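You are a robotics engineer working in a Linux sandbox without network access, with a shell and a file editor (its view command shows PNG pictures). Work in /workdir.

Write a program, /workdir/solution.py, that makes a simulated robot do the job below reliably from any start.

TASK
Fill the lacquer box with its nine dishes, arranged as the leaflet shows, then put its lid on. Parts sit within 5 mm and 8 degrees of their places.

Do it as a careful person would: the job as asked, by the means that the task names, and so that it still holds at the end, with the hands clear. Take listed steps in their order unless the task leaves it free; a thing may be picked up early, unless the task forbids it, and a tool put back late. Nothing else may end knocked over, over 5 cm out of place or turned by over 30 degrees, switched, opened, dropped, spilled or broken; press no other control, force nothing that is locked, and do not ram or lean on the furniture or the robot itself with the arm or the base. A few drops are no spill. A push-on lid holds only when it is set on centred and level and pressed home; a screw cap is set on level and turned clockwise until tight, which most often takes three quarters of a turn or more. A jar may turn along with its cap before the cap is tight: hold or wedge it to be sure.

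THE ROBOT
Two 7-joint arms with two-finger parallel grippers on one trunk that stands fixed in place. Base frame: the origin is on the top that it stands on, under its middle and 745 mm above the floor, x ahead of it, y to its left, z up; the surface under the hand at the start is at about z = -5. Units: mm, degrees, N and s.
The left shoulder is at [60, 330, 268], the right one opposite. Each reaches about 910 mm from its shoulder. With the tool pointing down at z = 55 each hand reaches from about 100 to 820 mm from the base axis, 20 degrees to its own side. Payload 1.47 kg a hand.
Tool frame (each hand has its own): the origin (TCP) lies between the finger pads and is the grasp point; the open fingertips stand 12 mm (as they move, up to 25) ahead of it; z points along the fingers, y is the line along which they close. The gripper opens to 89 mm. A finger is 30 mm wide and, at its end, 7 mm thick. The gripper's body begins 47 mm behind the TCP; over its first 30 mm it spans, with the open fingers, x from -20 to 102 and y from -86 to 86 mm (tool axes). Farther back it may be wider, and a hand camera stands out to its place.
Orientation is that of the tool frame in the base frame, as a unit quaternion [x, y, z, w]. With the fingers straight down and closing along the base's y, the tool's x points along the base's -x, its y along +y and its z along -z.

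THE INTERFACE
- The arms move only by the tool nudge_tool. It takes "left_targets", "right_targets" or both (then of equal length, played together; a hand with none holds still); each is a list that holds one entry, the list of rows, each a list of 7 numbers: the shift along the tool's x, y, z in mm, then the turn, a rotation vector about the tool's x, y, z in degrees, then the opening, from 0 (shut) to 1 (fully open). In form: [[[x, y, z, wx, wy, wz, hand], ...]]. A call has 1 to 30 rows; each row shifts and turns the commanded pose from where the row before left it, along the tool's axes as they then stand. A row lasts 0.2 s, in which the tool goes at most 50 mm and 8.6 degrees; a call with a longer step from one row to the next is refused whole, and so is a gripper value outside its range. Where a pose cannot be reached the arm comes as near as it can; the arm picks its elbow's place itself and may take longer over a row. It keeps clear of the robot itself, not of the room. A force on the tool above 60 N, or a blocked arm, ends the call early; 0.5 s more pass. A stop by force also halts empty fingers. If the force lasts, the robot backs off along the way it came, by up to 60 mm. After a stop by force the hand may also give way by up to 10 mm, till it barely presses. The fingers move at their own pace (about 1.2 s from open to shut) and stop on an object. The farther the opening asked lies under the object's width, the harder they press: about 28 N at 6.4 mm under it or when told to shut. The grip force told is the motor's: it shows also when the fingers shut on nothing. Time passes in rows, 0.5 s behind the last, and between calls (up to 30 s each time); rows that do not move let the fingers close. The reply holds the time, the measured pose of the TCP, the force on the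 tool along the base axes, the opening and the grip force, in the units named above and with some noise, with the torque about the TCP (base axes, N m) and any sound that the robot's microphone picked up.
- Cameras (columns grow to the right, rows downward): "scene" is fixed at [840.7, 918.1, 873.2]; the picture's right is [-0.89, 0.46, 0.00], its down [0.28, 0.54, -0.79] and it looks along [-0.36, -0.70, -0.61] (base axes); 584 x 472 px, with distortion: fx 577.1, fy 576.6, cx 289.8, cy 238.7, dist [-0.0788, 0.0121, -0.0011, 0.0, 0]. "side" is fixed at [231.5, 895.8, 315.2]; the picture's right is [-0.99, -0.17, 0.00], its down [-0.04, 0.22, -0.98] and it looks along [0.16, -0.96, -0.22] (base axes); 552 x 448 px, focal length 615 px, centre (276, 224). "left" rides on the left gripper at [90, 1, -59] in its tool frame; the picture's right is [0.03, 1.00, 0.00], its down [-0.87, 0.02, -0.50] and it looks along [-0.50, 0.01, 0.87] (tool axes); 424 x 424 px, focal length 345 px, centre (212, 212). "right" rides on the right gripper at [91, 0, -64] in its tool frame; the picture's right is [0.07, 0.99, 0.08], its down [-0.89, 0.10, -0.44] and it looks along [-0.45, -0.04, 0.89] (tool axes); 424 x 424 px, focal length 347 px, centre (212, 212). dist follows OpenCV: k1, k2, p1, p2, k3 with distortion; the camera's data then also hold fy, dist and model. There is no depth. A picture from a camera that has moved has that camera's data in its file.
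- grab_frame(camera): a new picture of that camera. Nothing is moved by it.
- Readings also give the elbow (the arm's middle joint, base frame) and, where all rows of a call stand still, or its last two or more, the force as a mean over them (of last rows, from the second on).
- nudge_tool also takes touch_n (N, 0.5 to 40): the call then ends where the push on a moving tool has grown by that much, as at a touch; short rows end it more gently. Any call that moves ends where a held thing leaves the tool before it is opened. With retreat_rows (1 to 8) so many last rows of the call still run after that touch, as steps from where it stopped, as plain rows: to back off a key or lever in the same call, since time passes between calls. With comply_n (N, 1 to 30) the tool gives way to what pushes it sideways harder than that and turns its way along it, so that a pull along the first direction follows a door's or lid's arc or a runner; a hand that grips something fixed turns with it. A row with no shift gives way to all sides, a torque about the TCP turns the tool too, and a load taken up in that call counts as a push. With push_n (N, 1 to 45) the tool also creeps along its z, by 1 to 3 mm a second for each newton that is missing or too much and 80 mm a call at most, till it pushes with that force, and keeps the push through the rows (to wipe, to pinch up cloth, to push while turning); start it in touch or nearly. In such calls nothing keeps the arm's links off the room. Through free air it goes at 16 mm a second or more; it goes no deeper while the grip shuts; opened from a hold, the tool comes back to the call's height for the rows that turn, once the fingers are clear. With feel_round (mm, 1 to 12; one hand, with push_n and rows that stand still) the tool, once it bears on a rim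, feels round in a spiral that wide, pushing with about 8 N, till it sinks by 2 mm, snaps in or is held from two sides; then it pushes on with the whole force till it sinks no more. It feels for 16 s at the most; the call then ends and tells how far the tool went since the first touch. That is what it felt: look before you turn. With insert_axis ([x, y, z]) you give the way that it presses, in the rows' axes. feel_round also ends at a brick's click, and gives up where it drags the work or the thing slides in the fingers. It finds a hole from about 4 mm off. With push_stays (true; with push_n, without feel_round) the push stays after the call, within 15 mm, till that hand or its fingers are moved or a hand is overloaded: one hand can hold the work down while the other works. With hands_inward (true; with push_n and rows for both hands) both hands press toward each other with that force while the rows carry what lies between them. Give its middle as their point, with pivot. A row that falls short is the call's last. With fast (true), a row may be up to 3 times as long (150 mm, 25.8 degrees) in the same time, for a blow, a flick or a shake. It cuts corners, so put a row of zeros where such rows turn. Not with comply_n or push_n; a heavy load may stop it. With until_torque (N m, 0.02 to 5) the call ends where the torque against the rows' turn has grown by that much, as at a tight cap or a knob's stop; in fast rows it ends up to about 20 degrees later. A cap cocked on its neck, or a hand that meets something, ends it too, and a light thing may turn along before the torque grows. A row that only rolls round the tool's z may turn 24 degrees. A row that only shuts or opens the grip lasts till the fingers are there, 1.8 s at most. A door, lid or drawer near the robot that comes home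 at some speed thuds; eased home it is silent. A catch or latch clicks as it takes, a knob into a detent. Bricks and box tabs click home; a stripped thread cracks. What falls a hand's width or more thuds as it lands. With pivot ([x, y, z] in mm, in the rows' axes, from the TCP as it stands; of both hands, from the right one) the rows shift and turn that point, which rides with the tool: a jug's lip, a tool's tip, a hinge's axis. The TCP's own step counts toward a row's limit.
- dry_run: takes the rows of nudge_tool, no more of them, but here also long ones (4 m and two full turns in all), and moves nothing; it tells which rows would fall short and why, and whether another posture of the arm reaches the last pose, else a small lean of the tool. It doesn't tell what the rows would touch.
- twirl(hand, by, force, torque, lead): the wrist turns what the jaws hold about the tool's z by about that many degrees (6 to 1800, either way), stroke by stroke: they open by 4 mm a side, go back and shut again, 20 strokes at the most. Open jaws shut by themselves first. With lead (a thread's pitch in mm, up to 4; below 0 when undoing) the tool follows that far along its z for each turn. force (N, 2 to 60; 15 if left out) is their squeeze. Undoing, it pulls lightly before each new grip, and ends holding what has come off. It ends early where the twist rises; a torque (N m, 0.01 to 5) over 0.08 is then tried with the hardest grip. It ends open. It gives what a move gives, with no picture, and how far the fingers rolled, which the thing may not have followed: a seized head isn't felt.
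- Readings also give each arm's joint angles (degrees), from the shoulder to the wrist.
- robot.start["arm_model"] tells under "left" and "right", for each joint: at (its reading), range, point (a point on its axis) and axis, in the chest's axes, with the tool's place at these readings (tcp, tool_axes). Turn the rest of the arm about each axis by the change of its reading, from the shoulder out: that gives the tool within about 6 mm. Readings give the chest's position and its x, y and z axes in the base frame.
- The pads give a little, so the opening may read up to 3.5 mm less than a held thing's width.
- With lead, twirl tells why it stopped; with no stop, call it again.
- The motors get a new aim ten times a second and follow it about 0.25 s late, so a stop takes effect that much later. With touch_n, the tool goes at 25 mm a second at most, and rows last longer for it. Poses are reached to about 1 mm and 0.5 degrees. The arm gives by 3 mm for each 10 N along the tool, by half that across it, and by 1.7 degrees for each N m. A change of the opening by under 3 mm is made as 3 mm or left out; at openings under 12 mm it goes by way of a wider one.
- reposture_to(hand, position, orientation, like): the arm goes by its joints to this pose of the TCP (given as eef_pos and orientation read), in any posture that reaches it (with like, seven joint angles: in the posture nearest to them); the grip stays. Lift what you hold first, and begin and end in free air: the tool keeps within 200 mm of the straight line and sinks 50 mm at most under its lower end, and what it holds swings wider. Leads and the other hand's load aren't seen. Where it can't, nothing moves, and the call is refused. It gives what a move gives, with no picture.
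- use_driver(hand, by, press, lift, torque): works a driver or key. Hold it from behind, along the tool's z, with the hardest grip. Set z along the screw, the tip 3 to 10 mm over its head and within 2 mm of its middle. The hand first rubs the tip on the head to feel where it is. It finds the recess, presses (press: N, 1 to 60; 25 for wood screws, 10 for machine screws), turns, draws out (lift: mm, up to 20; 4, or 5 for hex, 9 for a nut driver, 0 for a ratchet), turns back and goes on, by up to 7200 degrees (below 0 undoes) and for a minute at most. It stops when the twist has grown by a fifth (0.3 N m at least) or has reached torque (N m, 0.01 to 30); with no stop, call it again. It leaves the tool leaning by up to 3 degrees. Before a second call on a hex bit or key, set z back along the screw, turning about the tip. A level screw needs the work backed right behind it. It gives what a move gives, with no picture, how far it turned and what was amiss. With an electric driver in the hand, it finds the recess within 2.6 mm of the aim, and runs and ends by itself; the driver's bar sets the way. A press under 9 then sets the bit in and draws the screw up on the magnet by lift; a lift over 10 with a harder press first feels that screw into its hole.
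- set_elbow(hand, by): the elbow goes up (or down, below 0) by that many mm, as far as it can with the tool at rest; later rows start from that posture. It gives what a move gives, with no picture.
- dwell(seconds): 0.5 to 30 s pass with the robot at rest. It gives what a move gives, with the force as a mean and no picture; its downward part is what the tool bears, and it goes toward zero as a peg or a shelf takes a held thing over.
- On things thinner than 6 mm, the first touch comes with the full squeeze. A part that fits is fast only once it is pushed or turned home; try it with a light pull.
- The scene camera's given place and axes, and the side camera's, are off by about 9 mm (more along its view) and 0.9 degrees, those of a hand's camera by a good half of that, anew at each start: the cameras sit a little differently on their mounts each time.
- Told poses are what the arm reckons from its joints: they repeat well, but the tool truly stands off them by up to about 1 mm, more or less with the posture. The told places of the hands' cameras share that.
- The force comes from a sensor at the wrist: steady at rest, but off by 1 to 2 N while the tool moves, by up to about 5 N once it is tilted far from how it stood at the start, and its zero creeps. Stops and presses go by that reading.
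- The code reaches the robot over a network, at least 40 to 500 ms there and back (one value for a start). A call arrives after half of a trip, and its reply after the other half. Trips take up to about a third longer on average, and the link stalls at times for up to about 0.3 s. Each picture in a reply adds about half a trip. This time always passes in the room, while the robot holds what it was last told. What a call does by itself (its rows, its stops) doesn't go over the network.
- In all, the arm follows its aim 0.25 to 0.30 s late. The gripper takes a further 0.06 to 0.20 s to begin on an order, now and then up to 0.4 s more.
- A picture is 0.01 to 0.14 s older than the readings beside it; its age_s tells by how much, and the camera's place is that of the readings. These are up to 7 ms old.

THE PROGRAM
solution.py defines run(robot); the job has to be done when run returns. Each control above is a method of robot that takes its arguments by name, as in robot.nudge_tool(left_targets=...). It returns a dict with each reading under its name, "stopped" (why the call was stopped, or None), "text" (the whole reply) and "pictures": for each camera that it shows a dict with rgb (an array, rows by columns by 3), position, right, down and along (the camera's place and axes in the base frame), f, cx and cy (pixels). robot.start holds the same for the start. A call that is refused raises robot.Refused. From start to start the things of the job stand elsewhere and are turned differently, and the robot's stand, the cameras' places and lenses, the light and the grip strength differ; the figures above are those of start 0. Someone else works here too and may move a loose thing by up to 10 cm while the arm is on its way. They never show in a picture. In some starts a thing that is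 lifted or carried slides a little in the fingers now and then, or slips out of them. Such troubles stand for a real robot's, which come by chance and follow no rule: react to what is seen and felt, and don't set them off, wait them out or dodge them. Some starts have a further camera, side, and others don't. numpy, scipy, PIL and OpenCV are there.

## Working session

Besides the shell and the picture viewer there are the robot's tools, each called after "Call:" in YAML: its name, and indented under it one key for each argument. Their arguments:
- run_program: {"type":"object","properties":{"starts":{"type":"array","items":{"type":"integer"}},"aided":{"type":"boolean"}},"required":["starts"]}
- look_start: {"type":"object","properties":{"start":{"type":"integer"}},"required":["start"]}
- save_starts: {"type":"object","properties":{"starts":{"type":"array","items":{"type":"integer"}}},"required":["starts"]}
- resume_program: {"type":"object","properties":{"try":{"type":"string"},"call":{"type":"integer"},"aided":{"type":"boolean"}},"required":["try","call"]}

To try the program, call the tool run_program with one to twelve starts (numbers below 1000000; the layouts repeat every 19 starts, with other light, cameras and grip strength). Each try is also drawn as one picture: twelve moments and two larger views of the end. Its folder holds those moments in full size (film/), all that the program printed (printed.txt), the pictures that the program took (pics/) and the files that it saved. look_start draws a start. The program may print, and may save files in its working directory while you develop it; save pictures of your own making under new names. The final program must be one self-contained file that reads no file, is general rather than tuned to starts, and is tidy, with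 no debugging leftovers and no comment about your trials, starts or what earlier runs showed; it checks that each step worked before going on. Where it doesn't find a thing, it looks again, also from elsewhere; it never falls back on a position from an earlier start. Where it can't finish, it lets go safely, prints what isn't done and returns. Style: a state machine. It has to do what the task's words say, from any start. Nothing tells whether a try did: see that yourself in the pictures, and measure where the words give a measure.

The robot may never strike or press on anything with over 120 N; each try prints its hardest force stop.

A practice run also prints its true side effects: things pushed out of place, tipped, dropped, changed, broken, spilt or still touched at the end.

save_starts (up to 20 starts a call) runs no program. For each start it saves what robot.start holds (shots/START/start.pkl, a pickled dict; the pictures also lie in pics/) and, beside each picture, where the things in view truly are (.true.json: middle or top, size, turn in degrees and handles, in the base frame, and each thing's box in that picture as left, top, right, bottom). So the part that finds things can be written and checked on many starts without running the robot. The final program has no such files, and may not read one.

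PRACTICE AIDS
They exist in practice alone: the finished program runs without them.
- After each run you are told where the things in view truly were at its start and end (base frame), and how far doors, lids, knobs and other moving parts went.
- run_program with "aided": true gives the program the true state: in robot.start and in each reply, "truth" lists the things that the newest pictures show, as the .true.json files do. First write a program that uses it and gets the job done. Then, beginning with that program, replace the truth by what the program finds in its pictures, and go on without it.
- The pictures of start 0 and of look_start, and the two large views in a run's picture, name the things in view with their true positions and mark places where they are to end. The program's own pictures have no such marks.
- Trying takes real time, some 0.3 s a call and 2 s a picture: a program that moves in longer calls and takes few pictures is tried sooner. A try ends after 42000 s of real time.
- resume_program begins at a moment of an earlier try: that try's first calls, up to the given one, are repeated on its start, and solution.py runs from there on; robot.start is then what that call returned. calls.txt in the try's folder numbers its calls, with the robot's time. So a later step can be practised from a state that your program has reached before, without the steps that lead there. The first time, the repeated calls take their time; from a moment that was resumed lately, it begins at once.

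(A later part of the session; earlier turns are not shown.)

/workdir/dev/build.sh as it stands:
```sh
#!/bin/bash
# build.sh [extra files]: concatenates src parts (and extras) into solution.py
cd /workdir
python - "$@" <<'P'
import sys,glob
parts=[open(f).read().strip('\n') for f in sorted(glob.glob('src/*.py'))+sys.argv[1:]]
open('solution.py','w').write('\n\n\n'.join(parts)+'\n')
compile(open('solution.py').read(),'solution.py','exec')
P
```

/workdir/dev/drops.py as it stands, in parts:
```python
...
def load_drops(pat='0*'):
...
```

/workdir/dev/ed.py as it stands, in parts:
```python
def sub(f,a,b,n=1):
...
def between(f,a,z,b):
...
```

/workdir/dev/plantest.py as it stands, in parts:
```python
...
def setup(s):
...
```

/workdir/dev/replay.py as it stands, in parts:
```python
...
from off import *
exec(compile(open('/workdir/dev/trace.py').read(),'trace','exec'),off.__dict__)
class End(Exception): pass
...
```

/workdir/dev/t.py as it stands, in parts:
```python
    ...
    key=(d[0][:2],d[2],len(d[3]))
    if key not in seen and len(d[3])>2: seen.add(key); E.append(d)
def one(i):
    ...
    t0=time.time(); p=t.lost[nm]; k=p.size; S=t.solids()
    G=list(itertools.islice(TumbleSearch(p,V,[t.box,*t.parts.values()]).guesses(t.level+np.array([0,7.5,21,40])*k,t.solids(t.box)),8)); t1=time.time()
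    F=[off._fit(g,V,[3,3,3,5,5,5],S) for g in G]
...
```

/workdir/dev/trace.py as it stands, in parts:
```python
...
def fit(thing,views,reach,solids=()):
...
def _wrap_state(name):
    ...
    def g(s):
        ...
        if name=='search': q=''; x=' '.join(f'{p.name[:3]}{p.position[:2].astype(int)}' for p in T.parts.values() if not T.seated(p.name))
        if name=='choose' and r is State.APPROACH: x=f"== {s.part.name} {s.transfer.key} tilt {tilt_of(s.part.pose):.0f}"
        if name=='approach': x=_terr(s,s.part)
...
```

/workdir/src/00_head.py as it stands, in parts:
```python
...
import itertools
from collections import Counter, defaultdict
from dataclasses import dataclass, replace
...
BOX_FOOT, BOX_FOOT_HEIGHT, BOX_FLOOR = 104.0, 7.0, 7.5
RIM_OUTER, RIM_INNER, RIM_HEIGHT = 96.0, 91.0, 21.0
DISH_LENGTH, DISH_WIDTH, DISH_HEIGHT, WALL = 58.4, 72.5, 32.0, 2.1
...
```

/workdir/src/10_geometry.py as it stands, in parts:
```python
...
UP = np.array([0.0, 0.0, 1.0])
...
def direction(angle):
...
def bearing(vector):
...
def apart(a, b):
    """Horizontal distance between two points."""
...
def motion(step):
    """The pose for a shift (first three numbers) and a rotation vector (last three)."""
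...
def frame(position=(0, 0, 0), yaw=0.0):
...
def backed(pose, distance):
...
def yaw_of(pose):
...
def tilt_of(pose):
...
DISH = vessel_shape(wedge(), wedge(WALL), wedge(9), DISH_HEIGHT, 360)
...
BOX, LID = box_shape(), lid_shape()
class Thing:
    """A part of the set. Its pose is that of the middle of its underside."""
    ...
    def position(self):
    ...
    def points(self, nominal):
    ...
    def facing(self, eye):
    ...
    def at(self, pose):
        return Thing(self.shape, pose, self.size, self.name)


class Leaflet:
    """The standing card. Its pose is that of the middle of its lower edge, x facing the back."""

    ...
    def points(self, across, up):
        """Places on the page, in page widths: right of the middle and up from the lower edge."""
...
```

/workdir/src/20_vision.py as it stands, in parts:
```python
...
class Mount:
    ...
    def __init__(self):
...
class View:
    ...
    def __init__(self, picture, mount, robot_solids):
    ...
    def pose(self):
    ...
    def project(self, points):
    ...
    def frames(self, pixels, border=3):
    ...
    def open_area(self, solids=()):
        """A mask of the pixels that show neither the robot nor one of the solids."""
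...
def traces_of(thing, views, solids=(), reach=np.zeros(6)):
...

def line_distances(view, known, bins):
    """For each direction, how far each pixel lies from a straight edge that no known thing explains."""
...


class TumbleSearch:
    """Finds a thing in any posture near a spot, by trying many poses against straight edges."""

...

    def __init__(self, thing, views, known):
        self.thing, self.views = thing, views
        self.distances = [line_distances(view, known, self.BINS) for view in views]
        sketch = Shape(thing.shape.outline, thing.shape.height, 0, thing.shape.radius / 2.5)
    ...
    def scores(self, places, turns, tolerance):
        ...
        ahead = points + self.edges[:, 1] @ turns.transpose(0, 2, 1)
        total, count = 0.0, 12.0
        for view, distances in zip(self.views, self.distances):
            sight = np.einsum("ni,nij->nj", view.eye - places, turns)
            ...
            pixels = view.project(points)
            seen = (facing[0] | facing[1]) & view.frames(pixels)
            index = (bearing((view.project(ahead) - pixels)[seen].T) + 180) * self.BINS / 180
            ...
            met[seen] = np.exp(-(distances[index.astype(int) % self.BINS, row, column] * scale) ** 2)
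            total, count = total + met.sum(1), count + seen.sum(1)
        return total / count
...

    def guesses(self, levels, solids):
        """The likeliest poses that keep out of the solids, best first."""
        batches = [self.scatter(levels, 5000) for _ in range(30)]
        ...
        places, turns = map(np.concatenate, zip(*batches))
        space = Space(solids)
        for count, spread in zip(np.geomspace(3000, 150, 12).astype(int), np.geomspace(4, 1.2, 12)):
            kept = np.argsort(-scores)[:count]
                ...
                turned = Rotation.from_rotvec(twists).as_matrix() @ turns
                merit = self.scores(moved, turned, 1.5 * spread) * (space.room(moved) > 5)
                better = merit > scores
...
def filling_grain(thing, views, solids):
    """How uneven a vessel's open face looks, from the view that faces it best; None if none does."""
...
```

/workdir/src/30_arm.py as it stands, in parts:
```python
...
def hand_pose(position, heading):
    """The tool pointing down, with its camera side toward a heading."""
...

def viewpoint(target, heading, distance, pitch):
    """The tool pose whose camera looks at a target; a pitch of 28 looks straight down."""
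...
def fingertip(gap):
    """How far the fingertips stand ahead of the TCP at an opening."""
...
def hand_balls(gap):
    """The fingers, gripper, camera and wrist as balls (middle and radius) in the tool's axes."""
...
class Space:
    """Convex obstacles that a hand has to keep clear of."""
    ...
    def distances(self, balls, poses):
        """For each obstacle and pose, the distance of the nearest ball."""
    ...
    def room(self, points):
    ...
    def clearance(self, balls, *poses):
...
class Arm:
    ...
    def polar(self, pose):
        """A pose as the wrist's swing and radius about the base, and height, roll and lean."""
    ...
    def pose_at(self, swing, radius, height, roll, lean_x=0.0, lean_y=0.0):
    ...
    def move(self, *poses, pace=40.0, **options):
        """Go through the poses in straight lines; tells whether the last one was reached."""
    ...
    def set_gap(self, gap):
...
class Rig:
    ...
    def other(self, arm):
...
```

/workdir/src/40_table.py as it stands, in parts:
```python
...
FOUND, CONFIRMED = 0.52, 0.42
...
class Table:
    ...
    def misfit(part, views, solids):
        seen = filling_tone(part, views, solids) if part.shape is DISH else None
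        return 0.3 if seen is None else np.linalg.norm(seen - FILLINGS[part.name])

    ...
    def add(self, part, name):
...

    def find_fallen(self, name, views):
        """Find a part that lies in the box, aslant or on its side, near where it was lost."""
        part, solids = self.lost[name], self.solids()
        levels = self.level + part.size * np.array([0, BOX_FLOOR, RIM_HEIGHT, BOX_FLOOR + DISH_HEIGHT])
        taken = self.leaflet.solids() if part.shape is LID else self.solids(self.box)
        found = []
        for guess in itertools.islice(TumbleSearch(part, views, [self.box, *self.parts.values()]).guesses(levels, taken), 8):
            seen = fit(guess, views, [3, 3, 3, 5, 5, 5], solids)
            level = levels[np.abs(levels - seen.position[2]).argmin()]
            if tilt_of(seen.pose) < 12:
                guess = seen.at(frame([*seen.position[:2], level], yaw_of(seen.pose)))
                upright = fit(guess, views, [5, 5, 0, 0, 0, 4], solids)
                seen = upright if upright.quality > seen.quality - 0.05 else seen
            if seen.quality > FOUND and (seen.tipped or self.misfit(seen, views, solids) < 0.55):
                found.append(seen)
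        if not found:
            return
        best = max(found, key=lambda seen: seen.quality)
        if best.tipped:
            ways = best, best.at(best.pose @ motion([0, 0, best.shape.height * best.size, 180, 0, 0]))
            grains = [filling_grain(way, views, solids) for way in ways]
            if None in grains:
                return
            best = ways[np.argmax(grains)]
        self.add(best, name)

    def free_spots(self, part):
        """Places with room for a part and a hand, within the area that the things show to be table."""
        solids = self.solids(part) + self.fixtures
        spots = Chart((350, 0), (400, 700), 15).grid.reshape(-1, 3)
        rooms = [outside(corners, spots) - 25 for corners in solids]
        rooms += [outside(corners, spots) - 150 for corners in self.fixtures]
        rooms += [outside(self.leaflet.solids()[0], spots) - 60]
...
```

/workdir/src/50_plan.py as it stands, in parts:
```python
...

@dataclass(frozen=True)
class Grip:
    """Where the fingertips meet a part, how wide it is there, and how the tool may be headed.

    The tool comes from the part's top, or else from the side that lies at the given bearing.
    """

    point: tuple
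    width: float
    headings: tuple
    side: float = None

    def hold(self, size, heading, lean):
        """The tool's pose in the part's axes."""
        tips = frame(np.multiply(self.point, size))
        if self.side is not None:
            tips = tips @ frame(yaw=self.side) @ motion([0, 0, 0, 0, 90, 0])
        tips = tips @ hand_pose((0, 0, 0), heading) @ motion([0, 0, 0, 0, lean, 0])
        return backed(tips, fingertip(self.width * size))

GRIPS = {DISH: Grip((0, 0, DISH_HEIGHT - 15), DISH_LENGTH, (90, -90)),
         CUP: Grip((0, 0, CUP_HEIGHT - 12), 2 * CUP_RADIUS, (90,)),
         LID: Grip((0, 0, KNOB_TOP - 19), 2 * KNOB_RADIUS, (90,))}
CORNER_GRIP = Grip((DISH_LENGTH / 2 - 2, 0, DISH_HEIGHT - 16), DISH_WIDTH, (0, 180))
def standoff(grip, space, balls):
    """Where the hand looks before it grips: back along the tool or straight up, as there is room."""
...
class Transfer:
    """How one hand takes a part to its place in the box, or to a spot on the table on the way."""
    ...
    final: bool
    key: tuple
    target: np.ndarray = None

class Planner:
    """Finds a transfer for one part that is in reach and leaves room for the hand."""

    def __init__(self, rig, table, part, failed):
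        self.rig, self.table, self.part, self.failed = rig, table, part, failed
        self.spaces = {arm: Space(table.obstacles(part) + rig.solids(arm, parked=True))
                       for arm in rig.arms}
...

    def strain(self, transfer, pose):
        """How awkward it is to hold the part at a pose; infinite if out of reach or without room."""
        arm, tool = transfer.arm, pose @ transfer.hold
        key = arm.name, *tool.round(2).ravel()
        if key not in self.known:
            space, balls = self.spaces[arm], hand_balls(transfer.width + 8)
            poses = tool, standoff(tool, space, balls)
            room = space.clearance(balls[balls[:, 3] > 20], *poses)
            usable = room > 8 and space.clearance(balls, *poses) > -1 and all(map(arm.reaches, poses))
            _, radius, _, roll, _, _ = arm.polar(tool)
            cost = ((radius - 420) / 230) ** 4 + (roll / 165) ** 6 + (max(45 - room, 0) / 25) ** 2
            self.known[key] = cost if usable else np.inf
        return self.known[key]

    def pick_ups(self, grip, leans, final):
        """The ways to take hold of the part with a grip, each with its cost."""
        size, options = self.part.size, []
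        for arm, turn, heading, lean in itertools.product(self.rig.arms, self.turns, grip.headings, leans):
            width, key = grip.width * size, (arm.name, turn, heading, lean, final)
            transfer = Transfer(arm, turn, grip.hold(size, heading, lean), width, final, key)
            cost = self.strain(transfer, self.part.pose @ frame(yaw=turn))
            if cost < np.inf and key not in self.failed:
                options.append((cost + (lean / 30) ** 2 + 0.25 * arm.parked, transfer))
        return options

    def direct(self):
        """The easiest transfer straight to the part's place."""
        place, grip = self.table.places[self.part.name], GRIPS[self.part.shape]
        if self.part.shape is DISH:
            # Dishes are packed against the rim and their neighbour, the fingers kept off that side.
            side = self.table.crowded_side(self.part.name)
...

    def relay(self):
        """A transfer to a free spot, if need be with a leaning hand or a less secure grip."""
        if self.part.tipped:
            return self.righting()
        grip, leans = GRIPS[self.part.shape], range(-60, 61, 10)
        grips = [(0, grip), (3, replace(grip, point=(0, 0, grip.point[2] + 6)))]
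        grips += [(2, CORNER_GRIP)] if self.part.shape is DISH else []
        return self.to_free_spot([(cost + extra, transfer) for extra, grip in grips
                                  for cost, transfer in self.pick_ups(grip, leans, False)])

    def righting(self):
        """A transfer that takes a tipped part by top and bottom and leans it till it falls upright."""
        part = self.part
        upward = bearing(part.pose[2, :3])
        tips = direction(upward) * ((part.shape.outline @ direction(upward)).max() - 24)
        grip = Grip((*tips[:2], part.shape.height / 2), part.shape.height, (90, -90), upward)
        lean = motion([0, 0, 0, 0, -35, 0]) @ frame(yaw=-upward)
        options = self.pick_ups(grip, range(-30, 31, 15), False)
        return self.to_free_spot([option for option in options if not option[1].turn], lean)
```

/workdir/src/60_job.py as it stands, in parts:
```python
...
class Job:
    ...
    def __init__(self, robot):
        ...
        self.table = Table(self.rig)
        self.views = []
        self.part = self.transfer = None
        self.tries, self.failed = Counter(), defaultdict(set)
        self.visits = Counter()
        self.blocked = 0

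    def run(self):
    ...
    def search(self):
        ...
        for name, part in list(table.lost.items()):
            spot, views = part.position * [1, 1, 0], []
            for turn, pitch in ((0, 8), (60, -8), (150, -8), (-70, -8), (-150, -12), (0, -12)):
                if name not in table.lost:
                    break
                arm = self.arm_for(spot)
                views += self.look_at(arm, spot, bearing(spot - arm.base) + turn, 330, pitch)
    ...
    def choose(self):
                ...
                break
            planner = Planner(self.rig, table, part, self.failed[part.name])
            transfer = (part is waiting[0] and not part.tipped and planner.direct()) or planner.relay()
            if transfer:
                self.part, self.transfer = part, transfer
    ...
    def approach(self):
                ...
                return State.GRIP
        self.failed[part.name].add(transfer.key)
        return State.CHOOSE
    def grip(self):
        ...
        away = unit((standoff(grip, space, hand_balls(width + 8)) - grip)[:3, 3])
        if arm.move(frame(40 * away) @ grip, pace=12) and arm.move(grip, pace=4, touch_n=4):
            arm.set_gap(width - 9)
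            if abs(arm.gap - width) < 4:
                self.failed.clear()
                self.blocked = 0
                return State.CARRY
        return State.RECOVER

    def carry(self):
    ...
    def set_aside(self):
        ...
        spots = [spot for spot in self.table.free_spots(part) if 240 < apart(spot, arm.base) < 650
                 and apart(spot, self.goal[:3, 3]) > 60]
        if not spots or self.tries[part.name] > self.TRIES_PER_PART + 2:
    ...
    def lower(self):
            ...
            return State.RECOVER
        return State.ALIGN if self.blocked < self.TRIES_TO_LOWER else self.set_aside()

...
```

```bash
cd /workdir/dev && python - <<'P'
from ed import *
between('vis','def line_distances(','class TumbleSearch','''def line_distances(view, known, ignored, bins):
    """For each direction, how far each pixel lies from a line that no known thing explains."""
    explained = [(-99, -99)]
    for thing in known:
        solids = [solid for other in known if other is not thing for solid in other.solids()]
        explained += [pixel for trace in traces_of(thing, [view], solids) for pixel in trace.pixels]
    layers = np.ones((bins, *view.rgb.shape[:2]), np.uint8)
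    for channel in cv2.split((16 * np.sqrt(view.rgb)).astype(np.uint8)):
        lines = cv2.createLineSegmentDetector(quant=1.0).detect(channel)[0]
        for a, b in [] if lines is None else lines.round().astype(int).reshape(-1, 2, 2):
            if apart(a, b) > 17 and cdist(np.linspace(a, b, 7), explained).min(1).mean() > 3:
                for index in int(bearing(b - a) % 180 * bins / 180) + np.arange(-1, 2):
                    cv2.line(layers[index % bins], a, b, 0)
    layers[:, view.open_area(ignored) == 0] = 1
    return np.array([cv2.distanceTransform(layer, cv2.DIST_L2, 3) for layer in layers])


def top_heights(view, known):
    """For each pixel, the height of the known thing's top that it shows, if any."""
    heights = np.full(view.rgb.shape[:2], -99, np.float32)
    for thing in known:
        top = thing.points(thing.shape.outline + UP * thing.shape.height)
        if thing.shape is not BOX and view.frames(view.project(top)).any():
            cv2.fillConvexPoly(heights, view.project(top).astype(np.int32), top[:, 2].min())
    return heights


''')
sub('vis','''    def __init__(self, thing, views, known):
        self.thing, self.views = thing, views
        self.distances = [line_distances(view, known, self.BINS) for view in views]''','''    def __init__(self, thing, views, known, ignored):
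        self.thing, self.views = thing, views
        self.distances = [line_distances(view, known, ignored, self.BINS) for view in views]
        self.heights = [top_heights(view, known) for view in views]''')
sub('vis','for view, distances in zip(self.views, self.distances):','for view, distances, heights in zip(self.views, self.distances, self.heights):')
between('vis','''            seen = (facing[0] | facing[1])''','''            total, count = total''','''            column, row = np.clip(pixels + 0.5, 0, len(heights) - 1).astype(int).transpose(2, 0, 1)
            seen = (facing[0] | facing[1]) & view.frames(pixels)
            seen &= points[..., 2] > heights[row, column] - 8
            angle = bearing((view.project(ahead) - pixels).T).T
            index = ((angle + 180) * self.BINS / 180).astype(int) % self.BINS
            scale = np.linalg.norm(view.eye - self.thing.position) / view.focal[0] / tolerance
            met = seen * np.exp(-(distances[index, row, column] * scale) ** 2)
''')
sub('vis','total, count = 0.0, 12.0','total, count = 0.0, 25.0')
sub('table','[self.box, *self.parts.values()])','[self.box, *self.parts.values()], self.leaflet.solids())')
sub('/workdir/dev/t.py','[t.box,*t.parts.values()])','[t.box,*t.parts.values()],t.leaflet.solids())')
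sub('/workdir/dev/t.py','len(d[3])>2','len(d[3])==3')
P
OMP_NUM_THREADS=1 OPENBLAS_NUM_THREADS=1 python t.py
```

```text
47.0 3 apr 0 4s 0.28 0.68 t3 e3 g0.25 m0.29 | 0.27 0.23 t21 e206 g0.05 m0.40
47.1 3 gin 90 5s 0.53 0.89 t90 e2 g0.00 m0.91 | 0.30 0.06 t102 e227 g0.02 m0.60
47.2 3 ber 30 4s 0.52 0.85 t29 e3 g0.17 m0.08 | 0.32 0.44 t18 e25 g0.35 m0.03
48.0 3 ber 0 5s 0.33 0.82 t1 e2 g0.22 m0.09 | 0.31 0.28 t69 e190 g0.00 m0.37
48.1 3 wal 90 4s 0.60 0.74 t90 e2 g0.08 m0.48 | 0.31 0.11 t59 e120 g0.00 m0.21
48.2 3 ric 0 5s 0.34 0.71 t6 e4 g0.22 m0.09 | 0.33 0.54 t91 e125 g0.00 m0.30
49.0 3 gin 90 5s 0.43 0.66 t90 e1 g0.00 m0.96 | -
50.0 3 pol 0 4s 0.41 0.65 t4 e5 g0.15 m0.12 | 0.29 0.00 t18 e27 g0.00 m0.30
52.0 3 ber 0 5s 0.46 0.76 t4 e2 g0.16 m0.04 | -
65.1 3 ses 15 4s 0.39 0.77 t15 e1 g0.55 m0.25 | 0.34 0.48 t23 e29 g0.57 m0.18
68.0 3 pol 180 4s 0.44 0.57 t1 e2 g0.08 m1.04 | 0.27 0.11 t81 e187 g0.04 m0.92
72.0 3 pol 90 5s 0.42 0.65 t90 e1 g0.07 m1.06 | 0.32 0.07 t46 e186 g0.00 m0.33
74.0 3 ses 16 5s 0.49 0.77 t16 e1 g0.47 m0.14 | -
74.1 3 wal 0 5s 0.36 0.77 t0 e1 g0.30 m0.14 | 0.28 0.18 t51 e104 g0.04 m0.38
74.2 3 ric 0 4s 0.42 0.71 t1 e0 g0.18 m0.08 | -
74.3 3 juj 180 5s 0.50 0.66 t1 e1 g0.07 m0.71 | -
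75.0 3 apr 15 4s 0.38 0.73 t15 e0 g0.28 m0.10 | 0.26 0.24 t82 e150 g0.00 m0.46
75.1 3 ber 90 4s 0.46 0.78 t90 e1 g0.11 m0.93 | -
84.0 3 pol 0 4s 0.44 0.69 t6 e4 g0.18 m0.24 | -
89.0 3 pol 15 4s 0.45 0.63 t15 e1 g0.21 m0.08 | 0.27 0.14 t128 e185 g0.02 m0.35
89.1 3 apr 0 5s 0.39 0.62 t0 e1 g0.23 m0.24 | 0.30 0.08 t35 e162 g0.12 m0.77
89.2 3 ber 0 4s 0.28 0.60 t1 e1 g0.22 m0.13 | 0.28 0.12 t47 e158 g0.04 m0.34
89.3 3 ric 0 5s 0.37 0.71 t1 e2 g0.21 m0.09 | 0.25 0.19 t111 e152 g0.02 m0.23
89.4 3 juj 61 4s 0.28 0.52 t118 e1 g0.13 m0.74 | 0.27 0.27 t33 e148 g0.00 m0.73
89.5 3 wal 0 4s 0.33 0.63 t2 e4 g0.27 m0.15 | -
```

```bash
cd /workdir/dev && python - <<'P'
from ed import *
between('table','    def find_fallen(','    def free_spots(','''    def find_fallen(self, name, views):
        """Find a part that has come to lie anyhow, in the box or beside it, near where it was lost."""
        part, solids, card = self.lost[name], self.solids(), self.leaflet.solids()
        levels = self.level + part.size * np.array([0, BOX_FLOOR, RIM_HEIGHT, BOX_FLOOR + DISH_HEIGHT])
        known = [] if part.shape is LID else [self.box, *self.parts.values()]
        guesses = TumbleSearch(part, views, known, card).guesses(levels)
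        best, most = None, 0.72
        for guess in itertools.islice(guesses, 14):
            seen = fit(guess, views, [3, 3, 3, 5, 5, 5], solids)
            count = sum(trace.count for trace in traces_of(seen, views, solids))
            merit = guess.quality + seen.quality * count / (count + 30)
            if merit > most and seen.quality > CONFIRMED:
                best, most = seen, merit
        if best is None:
            return
        best = min(best, best.flipped(), key=lambda way: tilt_of(way.pose))
        if tilt_of(best.pose) < 12:
            level = levels[np.abs(levels - best.position[2]).argmin()]
            flat = best.at(frame([*best.position[:2], level], yaw_of(best.pose)))
            flat = fit(flat, views, [5, 5, 0, 0, 0, 4], solids)
            best = flat if flat.quality > best.quality - 0.05 else best
        part.pose = best.pose
        if part.shape is not LID:
            grains = [filling_grain(way, views, solids) for way in (part, part.flipped())]
            if part.tipped and None in grains and len(views) < 6:
                return
            unseen = 0.16 if part.tipped else 0.09 + 0.1 * self.misfit(part, views, solids)
            if (grains[1] or unseen) > (grains[0] or unseen):
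                part = part.flipped()
        self.add(part, name)

''')
sub('table','if part.shape is DISH else None\n        return 0.3','if part.shape is DISH and not part.tipped else None\n        return 0.3')
sub('geo','''        return Thing(self.shape, pose, self.size, self.name)
''','''        return Thing(self.shape, pose, self.size, self.name)

    def flipped(self):
        return self.at(self.pose @ motion([0, 0, self.shape.height * self.size, 180, 0, 0]))
''')
sub('vis','''        self.heights = [top_heights(view, known) for view in views]''','''        parts = [other for other in known if other.shape is not BOX]
        self.heights = [top_heights(view, parts) for view in views]
        self.space = Space(ignored + [part.solids()[0] for part in parts])''')
sub('vis','if thing.shape is not BOX and view.frames','if view.frames')
sub('vis','''    def guesses(self, levels, solids):
        """The likeliest poses that keep out of the solids, best first."""''','''    def guesses(self, levels):
        """The likeliest poses, best first."""''')
sub('vis','''        space = Space(solids)
''','')
sub('vis','(space.room(moved)','(self.space.room(moved)')
between('plan','@dataclass(frozen=True)','GRIPS = ','''@dataclass(frozen=True)
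class Grip:
    """Where the fingertips meet a part, how wide it is there, and how the tool may be headed.

    The tool comes from the part's top, unless it is swung round by a rotation vector.
    """

    point: tuple
    width: float
    headings: tuple
    swing: tuple = (0, 0, 0)

    def hold(self, size, heading, lean):
        """The tool's pose in the part's axes."""
        tips = motion([*np.multiply(self.point, size), *self.swing]) @ hand_pose((0, 0, 0), heading)
        return backed(tips @ motion([0, 0, 0, 0, lean, 0]), fingertip(self.width * size))


''')
between('plan','    def pick_ups(','    def direct(','''    def pick_ups(self, grip, leans, final):
        """The ways to take hold of the part with a grip that have not failed, each with its cost."""
        part, options = self.part, []
        for arm, turn, heading, lean in itertools.product(self.rig.arms, self.turns, grip.headings, leans):
            faces = part.name, *np.round(part.position / 30), turn, grip.width
            key = arm.name, turn, heading, lean, final, faces
            if self.failed[key] or self.failed[faces] > 1:
                continue
            transfer = Transfer(arm, turn, grip.hold(part.size, heading, lean), grip.width * part.size,
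                                final, faces, key)
            cost = self.strain(transfer, part.pose @ frame(yaw=turn))
            if cost < np.inf:
                options.append((cost + (lean / 30) ** 2 + 0.25 * arm.parked, transfer))
        return options

''')
sub('plan','''    key: tuple
''','''    faces: tuple
    key: tuple
''')
between('plan','    def relay(self):',None,'''    def relay(self):
        """A transfer to a free spot, if need be with a leaning hand or a less secure grip."""
        grip = GRIPS[self.part.shape]
        grips = [(0, grip), (3, replace(grip, point=(0, 0, grip.point[2] + 6)))]
        grips += [(2, CORNER_GRIP)] if self.part.shape is DISH else []
        return self.to_free_spot([(cost + extra, transfer) for extra, grip in grips
                                  for cost, transfer in self.pick_ups(grip, self.LEANS, False)])

    def turn_up(self):
        """A transfer that takes a part on its side by top and bottom, and leans it to fall upright."""
        shape, upward = self.part.shape, bearing(self.part.pose[2, :3])
        tips = direction(upward) * ((shape.outline @ direction(upward)).max() - 24)
        grip = Grip(tips + UP * shape.height / 2, shape.height, (upward - 90, upward + 90),
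                    90 * direction(upward + 90))
        options = [option for option in self.pick_ups(grip, self.LEANS, False) if not option[1].turn]
        return self.to_free_spot(options, motion([0, 0, 0, 0, -35, 0]) @ frame(yaw=-upward))

    def turn_over(self):
        """A transfer that lays an overturned part on its side."""
        grip = replace(GRIPS[self.part.shape], point=(0, 0, 15), swing=(180, 0, 0))
        options = self.pick_ups(grip, self.LEANS, False)
        return (self.to_free_spot(options, motion([0, 0, 0, 90, 0, 0]))
                or self.to_free_spot(options, motion([0, 0, 0, -90, 0, 0])))

    def transfer(self, due):
        """The best transfer there is; only a part that is due goes to its place."""
        if self.part.tipped:
            return (self.turn_over if tilt_of(self.part.pose) > 130 else self.turn_up)() or self.relay()
        return (self.direct() if due else None) or self.relay()
''')
sub('plan','''leaves room for the hand."""

''','''leaves room for the hand."""

    LEANS = range(-60, 61, 10)

''')
sub('job','''            planner = Planner(self.rig, table, part, self.failed[part.name])
            transfer = (part is waiting[0] and not part.tipped and planner.direct()) or planner.relay()
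''','''            transfer = Planner(self.rig, table, part, self.failed).transfer(part is waiting[0])
''')
sub('job','''        self.tries, self.failed = Counter(), defaultdict(set)
        self.visits = Counter()
''','''        self.visits, self.tries, self.failed = Counter(), Counter(), Counter()
''')
sub('head','import Counter, defaultdict','import Counter')
sub('job','self.failed[part.name].add(transfer.key)','self.failed[transfer.key] += 1')
sub('job','''        if arm.move(frame(40 * away) @ grip, pace=12) and arm.move(grip, pace=4, touch_n=4):
            arm.set_gap(width - 9)
''','''        if arm.move(frame(40 * away) @ grip, pace=12):
            arm.move(grip, pace=4, touch_n=4)
        short = (arm.tool - grip)[:3, 3] @ away
        if short < 7.5:
            self.transfer.hold = np.linalg.inv(part.pose) @ frame(short * away) @ grip
            arm.set_gap(width - 9)
''')
sub('job','''                return State.CARRY
        return State.RECOVER''','''                return State.CARRY
        self.failed[self.transfer.faces] += 1
        return State.RECOVER''')
sub('job','self.blocked < self.TRIES_TO_LOWER else','self.blocked < (self.TRIES_TO_LOWER if self.transfer.final else 2) else')
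sub('job','apart(spot, self.goal[:3, 3]) > 60]','apart(spot, self.goal[:3, 3]) > 100]')
sub('job','''            spot, views = part.position * [1, 1, 0], []
            for turn, pitch in ((0, 8), (60, -8), (150, -8), (-70, -8), (-150, -12), (0, -12)):
                if name not in table.lost:
                    break
''','''            views = []
            for turn, pitch in ((0, 8), (120, -8), (-120, -8), (-60, -15), (60, -15), (160, -15)):
                if name not in table.lost:
                    break
                spot = part.position * [1, 1, 0]
''')
sub('/workdir/dev/trace.py','{s.transfer.key} tilt','{(s.transfer.key[0],*map(int,s.transfer.key[1:4]),s.transfer.final)} tilt')
P
cat > t.py <<'P'
from drops import *
from multiprocessing import Pool
import plantest
D=load_drops(sys.argv[1] if sys.argv[1:] else '0*'); seen=set(); E=[]
for d in D:
    key=(d[0][:2],d[2],len(d[3]))
    if key not in seen and len(d[3])>2: seen.add(key); E.append(d)
def one(i):
    tag,t,nm,V,T=E[i]
    t0=time.time(); off._find_fallen(t,nm,V); f=t.parts.get(nm); t1=time.time(); x=''
    if f:
        j=plantest.setup(int(float(tag))%19)
        for a in j.rig.arms: a.home=a.pose_at(60*a.side,260,330,-90*a.side)
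        tr=Planner(j.rig,t,f,Counter()).transfer(True)
        x=f"t{tilt_of(f.pose):.0f} e{np.linalg.norm(f.points(UP*f.shape.height/2)-T['centre']):.0f} {tr and (tr.key[0],int(tr.key[2]),*tr.key[3:5])} {time.time()-t1:.0f}s"
    return f"{tag} {len(V)} {nm[:3]} {T['tilt']} {x}"
with Pool(2) as P: print('\n'.join(P.map(one,range(len(E)),1)))
P
cp t.py falltest.py; OMP_NUM_THREADS=1 OPENBLAS_NUM_THREADS=1 python falltest.py
```

```text
47.0 3 apr 0 t0 e3 ('right', 90, 0, True) 0s
47.1 3 gin 90 
47.2 3 ber 30 t29 e3 ('left', -90, 0, True) 0s
48.0 3 ber 0 t0 e2 ('left', -90, 0, True) 0s
48.1 3 wal 90 
48.2 3 ric 0 t0 e1 ('left', 90, 10, False) 0s
49.0 3 gin 90 
50.0 3 pol 0 t4 e5 ('right', 0, 0, False) 0s
52.0 3 ber 0 t0 e1 ('right', 0, 0, False) 0s
65.1 3 ses 15 t17 e1 ('right', 90, 0, True) 0s
68.0 3 pol 180 t180 e2 ('right', -90, -10, False) 1s
68.1 4 pol 180 t180 e2 ('right', -90, -10, False) 1s
68.2 5 pol 180 t180 e2 ('right', -90, -10, False) 1s
68.3 6 pol 180 t180 e2 ('right', -90, -10, False) 1s
72.0 3 pol 90 
72.1 4 pol 90 t90 e1 ('left', -34, 0, False) 0s
74.0 3 ses 16 t16 e1 ('left', -90, 0, True) 0s
74.1 3 wal 0 t0 e1 ('left', -90, 0, True) 0s
74.2 3 ric 0 t0 e1 ('left', 90, 0, True) 0s
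74.3 3 juj 180 t180 e1 ('left', -90, -10, False) 2s
74.4 4 juj 180 t180 e1 ('left', -90, -10, False) 2s
74.5 5 juj 180 t180 e1 ('left', -90, -10, False) 2s
75.0 3 apr 15 t15 e0 ('right', 90, 0, True) 0s
75.1 3 ber 90 
75.2 4 ber 90 
75.3 5 ber 90 
75.10 6 ber 90 t90 e1 ('right', -22, 0, False) 0s
84.0 3 pol 0 t0 e2 ('right', -90, 0, True) 0s
89.0 3 pol 15 t15 e1 ('left', -90, 0, True) 0s
89.1 3 apr 0 t0 e1 ('right', 90, 0, True) 0s
89.2 3 ber 0 t0 e1 ('right', -90, 0, True) 0s
89.3 3 ric 0 t2 e2 ('right', -90, 0, True) 0s
89.4 3 juj 61 t62 e1 ('left', 90, 0, False) 0s
89.5 3 wal 0 t0 e3 ('right', -90, 0, True) 0s
```

```bash
cd /workdir/dev && python - <<'P'
from ed import *
sub('table','flat.quality > best.quality - 0.05','flat.quality > best.quality - 0.12')
between('plan','    def strain(','    def pick_ups(','''    def strain(self, transfer, pose):
        """How awkward it is to hold the part at a pose; infinite if out of reach or without room."""
        arm, tool = transfer.arm, pose @ transfer.hold
        key = arm.name, *tool.round(2).ravel()
        if key not in self.known and lean_of(tool) < 64:
            space, balls = self.spaces[arm], hand_balls(transfer.width + 8)
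            poses = tool, standoff(tool, space, balls)
            room = space.clearance(balls[balls[:, 3] > 20], *poses)
            usable = room > 8 and space.clearance(balls, *poses) > -1 and all(map(arm.reaches, poses))
            _, radius, _, roll, _, _ = arm.polar(tool)
            cost = ((radius - 420) / 230) ** 4 + (roll / 165) ** 6 + (max(45 - room, 0) / 25) ** 2
            self.known[key] = cost if usable else np.inf
        return self.known.get(key, np.inf)

''')
sub('plan','''            cost = self.strain(transfer, part.pose @ frame(yaw=turn))
            if cost < np.inf:
                options.append((cost + (lean / 30) ** 2 + 0.25 * arm.parked, transfer))''','''            pose = part.pose @ frame(yaw=turn)
            cost = self.strain(transfer, pose) + (lean_of(pose @ transfer.hold) / 30) ** 2
            if cost < np.inf:
                options.append((cost + 0.25 * arm.parked, transfer))''')
sub('arm','''def viewpoint(''','''def lean_of(tool):
    return 180 - tilt_of(tool)


def viewpoint(''')
P
python plantest.py | tr '\n' ';'; ./build.sh dev/trace.py dev/exp6.py dev/hooks.py
```

```text
0 True ber:l20 wal:r-20;1 True pol:r30 pin:l-20;2 True pol:l-20 ses:l-20 apr:l-10C wal:l40C;3 True ses:l10 ber:l-30 ric:r-20;4 True juj:r-20;5 True pin:r-20;6 True apr:r-10;7 True gin:r-20 ber:r-10 ric:r10 juj:r-10;8 True apr:l-10 juj:l50;9 True ric:r-20;10 True ;11 True pol:r-20 gin:r-30;12 True pol:r-10;13 True ;14 True ses:l-20;15 True pin:l-10;16 True ric:r-20 pin:l-10;17 True ber:l10 juj:r-20;18 True ric:r-20;
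```

Call:
run_program:
  starts: [68,72,74,75,84,89]
  aided: true

```text
start 68: the program ran to its end; ended at 1278 s after 633 calls; force stops 0; side effects: none; picture: runs/022_start68/film.png
truly, at the start (base frame, mm): lacquer box base middle [346.0, -111.0, 6.0], turned -139.0 degrees; jujube dish middle [375.0, 322.0, 12.0], turned 160.0 degrees; rice puff dish middle [595.0, -319.0, 12.0], turned -156.0 degrees; ginkgo nut dish middle [199.0, -404.0, 12.0], turned -34.0 degrees; dried apricot dish middle [153.0, 109.0, 12.0], turned 19.0 degrees; black sesame sweet dish middle [585.0, -223.0, 12.0], turned -146.0 degrees; pine pollen sweet dish middle [146.0, 194.0, 12.0], turned 66.0 degrees; berry sweet dish middle [540.0, 45.0, 12.0], turned -111.0 degrees; walnut dish middle [430.0, -319.0, 12.0], turned 150.0 degrees; pine nut cup middle [463.0, -489.0, 20.0], turned 16.0 degrees; lacquer box lid middle [574.0, 314.0, 37.0], turned 64.0 degrees; lacquer box leaflet middle [742.0, -168.0, 127.0], turned -78.0 degrees
truly, at the end (base frame, mm): lacquer box base middle [345.0, -111.0, 6.0], turned -139.0 degrees; jujube dish middle [283.0, -107.0, 20.0], turned 176.0 degrees; rice puff dish middle [297.0, -153.0, 20.0], turned -139.0 degrees; ginkgo nut dish middle [341.0, -174.0, 20.0], turned -95.0 degrees; dried apricot dish middle [387.0, -158.0, 20.0], turned -49.0 degrees; black sesame sweet dish middle [408.0, -117.0, 20.0], turned -4.0 degrees; pine pollen sweet dish middle [393.0, -73.0, 20.0], turned 41.0 degrees; berry sweet dish middle [351.0, -50.0, 20.0], turned 87.0 degrees; walnut dish middle [306.0, -63.0, 20.0], turned 131.0 degrees; pine nut cup middle [346.0, -110.0, 28.0], turned -49.0 degrees; lacquer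 box lid middle [347.0, -111.0, 44.0], turned -4.0 degrees
The box is filled and its lid is on.

start 72: the program ran to its end; ended at 829 s after 408 calls; force stops 0; side effects: none; picture: runs/022_start72/film.png
truly, at the start (base frame, mm): lacquer box base middle [317.0, 121.0, 4.0], turned -142.0 degrees; jujube dish middle [489.0, 442.0, 10.0], turned -52.0 degrees; rice puff dish middle [390.0, -50.0, 10.0], turned -33.0 degrees; ginkgo nut dish middle [133.0, 87.0, 10.0], turned 19.0 degrees; dried apricot dish middle [223.0, -35.0, 10.0], turned 128.0 degrees; black sesame sweet dish middle [166.0, -177.0, 10.0], turned 104.0 degrees; pine pollen sweet dish middle [488.0, 196.0, 10.0], turned -137.0 degrees; berry sweet dish middle [418.0, 316.0, 10.0], turned -142.0 degrees; walnut dish middle [539.0, 298.0, 10.0], turned -135.0 degrees; pine nut cup middle [78.0, 158.0, 18.0], turned 87.0 degrees; lacquer box lid middle [725.0, 183.0, 36.0], turned 41.0 degrees; lacquer box leaflet middle [428.0, -235.0, 122.0], turned -140.0 degrees
truly, at the end (base frame, mm): lacquer box base middle [317.0, 120.0, 4.0], turned -142.0 degrees; jujube dish middle [277.0, 170.0, 19.0], turned 128.0 degrees; rice puff dish middle [253.0, 126.0, 19.0], turned 173.0 degrees; ginkgo nut dish middle [267.0, 81.0, 19.0], turned -142.0 degrees; dried apricot dish middle [311.0, 56.0, 19.0], turned -97.0 degrees; black sesame sweet dish middle [358.0, 70.0, 19.0], turned -52.0 degrees; pine pollen sweet dish middle [379.0, 113.0, 19.0], turned -7.0 degrees; berry sweet dish middle [367.0, 160.0, 19.0], turned 38.0 degrees; walnut dish middle [326.0, 184.0, 19.0], turned 83.0 degrees; pine nut cup middle [317.0, 120.0, 27.0], turned 83.0 degrees; lacquer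 box lid middle [318.0, 120.0, 43.0], turned -52.0 degrees; lacquer box leaflet middle [428.0, -235.0, 122.0], turned -140.0 degrees; shed crock middle [50.0, -566.0, 72.0], turned -139.0 degrees
The box is filled and its lid is on.

start 74: the program ran to its end; ended at 1185 s after 581 calls; force stops 0; side effects: none; picture: runs/022_start74/film.png
truly, at the start (base frame, mm): lacquer box base middle [464.0, 84.0, 2.0], turned 49.0 degrees; jujube dish middle [128.0, -38.0, 8.0], turned 131.0 degrees; rice puff dish middle [245.0, 158.0, 8.0], turned 64.0 degrees; ginkgo nut dish middle [493.0, -81.0, 8.0], turned -38.0 degrees; dried apricot dish middle [279.0, 63.0, 8.0], turned -106.0 degrees; black sesame sweet dish middle [258.0, -140.0, 8.0], turned -86.0 degrees; pine pollen sweet dish middle [364.0, 305.0, 8.0], turned 16.0 degrees; berry sweet dish middle [259.0, 338.0, 8.0], turned -170.0 degrees; walnut dish middle [384.0, -181.0, 8.0], turned 145.0 degrees; pine nut cup middle [375.0, 516.0, 15.0], turned 152.0 degrees; lacquer box lid middle [614.0, 484.0, 32.0], turned -133.0 degrees; lacquer box leaflet middle [702.0, 39.0, 127.0], turned -101.0 degrees
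truly, at the end (base frame, mm): lacquer box base middle [463.0, 84.0, 2.0], turned 49.0 degrees; jujube dish middle [405.0, 80.0, 16.0], turned -176.0 degrees; rice puff dish middle [424.0, 38.0, 16.0], turned -131.0 degrees; ginkgo nut dish middle [469.0, 24.0, 16.0], turned -86.0 degrees; dried apricot dish middle [510.0, 45.0, 16.0], turned -41.0 degrees; black sesame sweet dish middle [524.0, 89.0, 16.0], turned 4.0 degrees; pine pollen sweet dish middle [503.0, 130.0, 16.0], turned 49.0 degrees; berry sweet dish middle [460.0, 144.0, 16.0], turned 94.0 degrees; walnut dish middle [418.0, 124.0, 16.0], turned 139.0 degrees; pine nut cup middle [466.0, 83.0, 23.0], turned -130.0 degrees; lacquer box lid middle [463.0, 83.0, 39.0], turned -175.0 degrees
The box is filled and its lid is on.

start 75: the program ran to its end; ended at 1037 s after 462 calls; force stops 0; side effects: none; picture: runs/022_start75/film.png
truly, at the start (base frame, mm): lacquer box base middle [431.0, -124.0, 10.0], turned 107.0 degrees; jujube dish middle [430.0, -284.0, 15.0], turned -109.0 degrees; rice puff dish middle [197.0, -450.0, 15.0], turned 8.0 degrees; ginkgo nut dish middle [505.0, 38.0, 15.0], turned -20.0 degrees; dried apricot dish middle [406.0, -437.0, 15.0], turned -143.0 degrees; black sesame sweet dish middle [368.0, 159.0, 15.0], turned -170.0 degrees; pine pollen sweet dish middle [513.0, -272.0, 15.0], turned -35.0 degrees; berry sweet dish middle [175.0, 163.0, 15.0], turned -173.0 degrees; walnut dish middle [299.0, 312.0, 15.0], turned 136.0 degrees; pine nut cup middle [216.0, 32.0, 22.0], turned 144.0 degrees; lacquer box lid middle [481.0, 362.0, 39.0], turned 59.0 degrees; lacquer box leaflet middle [680.0, -43.0, 124.0], turned -89.0 degrees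; shed crock middle [678.0, -647.0, 76.0], turned -33.0 degrees
truly, at the end (base frame, mm): lacquer box base middle [430.0, -124.0, 10.0], turned 107.0 degrees; jujube dish middle [376.0, -141.0, 23.0], turned -164.0 degrees; rice puff dish middle [403.0, -176.0, 23.0], turned -118.0 degrees; ginkgo nut dish middle [448.0, -180.0, 23.0], turned -74.0 degrees; dried apricot dish middle [482.0, -151.0, 23.0], turned -28.0 degrees; black sesame sweet dish middle [486.0, -107.0, 23.0], turned 17.0 degrees; pine pollen sweet dish middle [457.0, -74.0, 23.0], turned 62.0 degrees; berry sweet dish middle [414.0, -70.0, 23.0], turned 106.0 degrees; walnut dish middle [378.0, -97.0, 23.0], turned 152.0 degrees; pine nut cup middle [431.0, -123.0, 30.0], turned 107.0 degrees; lacquer box lid middle [431.0, -124.0, 45.0], turned 17.0 degrees
The box is filled and its lid is on.

start 84: the program ran to its end; ended at 1490 s after 688 calls; force stops 0; side effects: none; picture: runs/022_start84/film.png
truly, at the start (base frame, mm): lacquer box base middle [362.0, -60.0, 1.0], turned -63.0 degrees; jujube dish middle [25.0, 212.0, 6.0], turned 80.0 degrees; rice puff dish middle [515.0, -309.0, 6.0], turned -97.0 degrees; ginkgo nut dish middle [141.0, 68.0, 6.0], turned -105.0 degrees; dried apricot dish middle [114.0, -74.0, 6.0], turned 30.0 degrees; black sesame sweet dish middle [355.0, -468.0, 6.0], turned 131.0 degrees; pine pollen sweet dish middle [510.0, -201.0, 6.0], turned -103.0 degrees; berry sweet dish middle [298.0, -350.0, 6.0], turned -1.0 degrees; walnut dish middle [294.0, 174.0, 6.0], turned -131.0 degrees; pine nut cup middle [168.0, -156.0, 13.0], turned -72.0 degrees; lacquer box lid middle [293.0, 357.0, 29.0], turned 176.0 degrees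; lacquer box leaflet middle [611.0, 64.0, 129.0], turned -62.0 degrees
truly, at the end (base frame, mm): lacquer box base middle [360.0, -61.0, 1.0], turned -63.0 degrees; jujube dish middle [310.0, -87.0, 14.0], turned -153.0 degrees; rice puff dish middle [342.0, -116.0, 14.0], turned -107.0 degrees; ginkgo nut dish middle [387.0, -112.0, 14.0], turned -64.0 degrees; dried apricot dish middle [416.0, -79.0, 14.0], turned -18.0 degrees; black sesame sweet dish middle [412.0, -34.0, 13.0], turned 27.0 degrees; pine pollen sweet dish middle [377.0, -6.0, 13.0], turned 72.0 degrees; berry sweet dish middle [334.0, -9.0, 13.0], turned 117.0 degrees; walnut dish middle [305.0, -43.0, 14.0], turned 162.0 degrees; pine nut cup middle [360.0, -62.0, 21.0], turned 117.0 degrees; lacquer box lid middle [361.0, -62.0, 36.0], turned 117.0 degrees
The box is filled and its lid is on.

start 89: the program ran to its end; ended at 1061 s after 532 calls; force stops 0; side effects: none; picture: runs/022_start89/film.png
truly, at the start (base frame, mm): lacquer box base middle [402.0, -23.0, 7.0], turned -92.0 degrees; jujube dish middle [518.0, -303.0, 12.0], turned 76.0 degrees; rice puff dish middle [179.0, 80.0, 12.0], turned -158.0 degrees; ginkgo nut dish middle [312.0, -422.0, 12.0], turned -55.0 degrees; dried apricot dish middle [405.0, -312.0, 12.0], turned 2.0 degrees; black sesame sweet dish middle [558.0, 146.0, 12.0], turned -161.0 degrees; pine pollen sweet dish middle [450.0, -201.0, 12.0], turned -102.0 degrees; berry sweet dish middle [207.0, -114.0, 12.0], turned 175.0 degrees; walnut dish middle [428.0, 131.0, 12.0], turned 14.0 degrees; pine nut cup middle [293.0, -221.0, 20.0], turned 15.0 degrees; lacquer box lid middle [506.0, 326.0, 37.0], turned 28.0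 degrees; lacquer box leaflet middle [709.0, -26.0, 123.0], turned -91.0 degrees; shed crock middle [693.0, -557.0, 75.0], turned -132.0 degrees
truly, at the end (base frame, mm): lacquer box base middle [403.0, -24.0, 7.0], turned -91.0 degrees; jujube dish middle [344.0, -24.0, 20.0], turned 178.0 degrees; rice puff dish middle [360.0, -68.0, 20.0], turned -136.0 degrees; ginkgo nut dish middle [404.0, -84.0, 20.0], turned -92.0 degrees; dried apricot dish middle [446.0, -67.0, 20.0], turned -47.0 degrees; black sesame sweet dish middle [463.0, -24.0, 20.0], turned -1.0 degrees; pine pollen sweet dish middle [447.0, 17.0, 20.0], turned 44.0 degrees; berry sweet dish middle [406.0, 35.0, 20.0], turned 89.0 degrees; walnut dish middle [361.0, 18.0, 20.0], turned 132.0 degrees; pine nut cup middle [403.0, -24.0, 28.0], turned 44.0 degrees; lacquer box lid middle [403.0, -26.0, 44.0], turned -1.0 degrees
The box is filled and its lid is on.
```

```bash
cd /workdir; ls; ls dev; wc -l src/*; cat dev/build.sh; ls runs 2>/dev/null | tail -20
```

```text
dev
pics
runs
shots
solution.py
src
start0
view
build.sh
calls.py
common.py
drops.py
e1.py
ed.py
ev.py
exp1.py
exp2.py
exp3.py
exp4.py
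exp5.py
exp6.py
falltest.py
gen3.py
geom.py
hooks.py
kin.py
leaf.py
mont.py
off.py
plantest.py
reach.py
replay.py
sm.py
sq.py
t.py
tonedata.py
tones.npy
tones.pkl
trace.py
truth.py
walls.pkl
wire.py
   37 src/00_head.py
  230 src/10_geometry.py
  541 src/20_vision.py
  321 src/30_arm.py
  219 src/40_table.py
  150 src/50_plan.py
  387 src/60_job.py
 1885 total
#!/bin/bash
# build.sh [extra files]: concatenates src parts (and extras) into solution.py
cd /workdir
python - "$@" <<'P'
import sys,glob
parts=[open(f).read().strip('\n') for f in sorted(glob.glob('src/*.py'))+sys.argv[1:]]
open('solution.py','w').write('\n\n\n'.join(parts)+'\n')
compile(open('solution.py').read(),'solution.py','exec')
P
020_start65
020_start66
020_start67
020_start68
020_start69
020_start71
020_start72
020_start73
021_start68
021_start72
021_start74
021_start75
021_start84
021_start89
022_start68
022_start72
022_start74
022_start75
022_start84
022_start89
```

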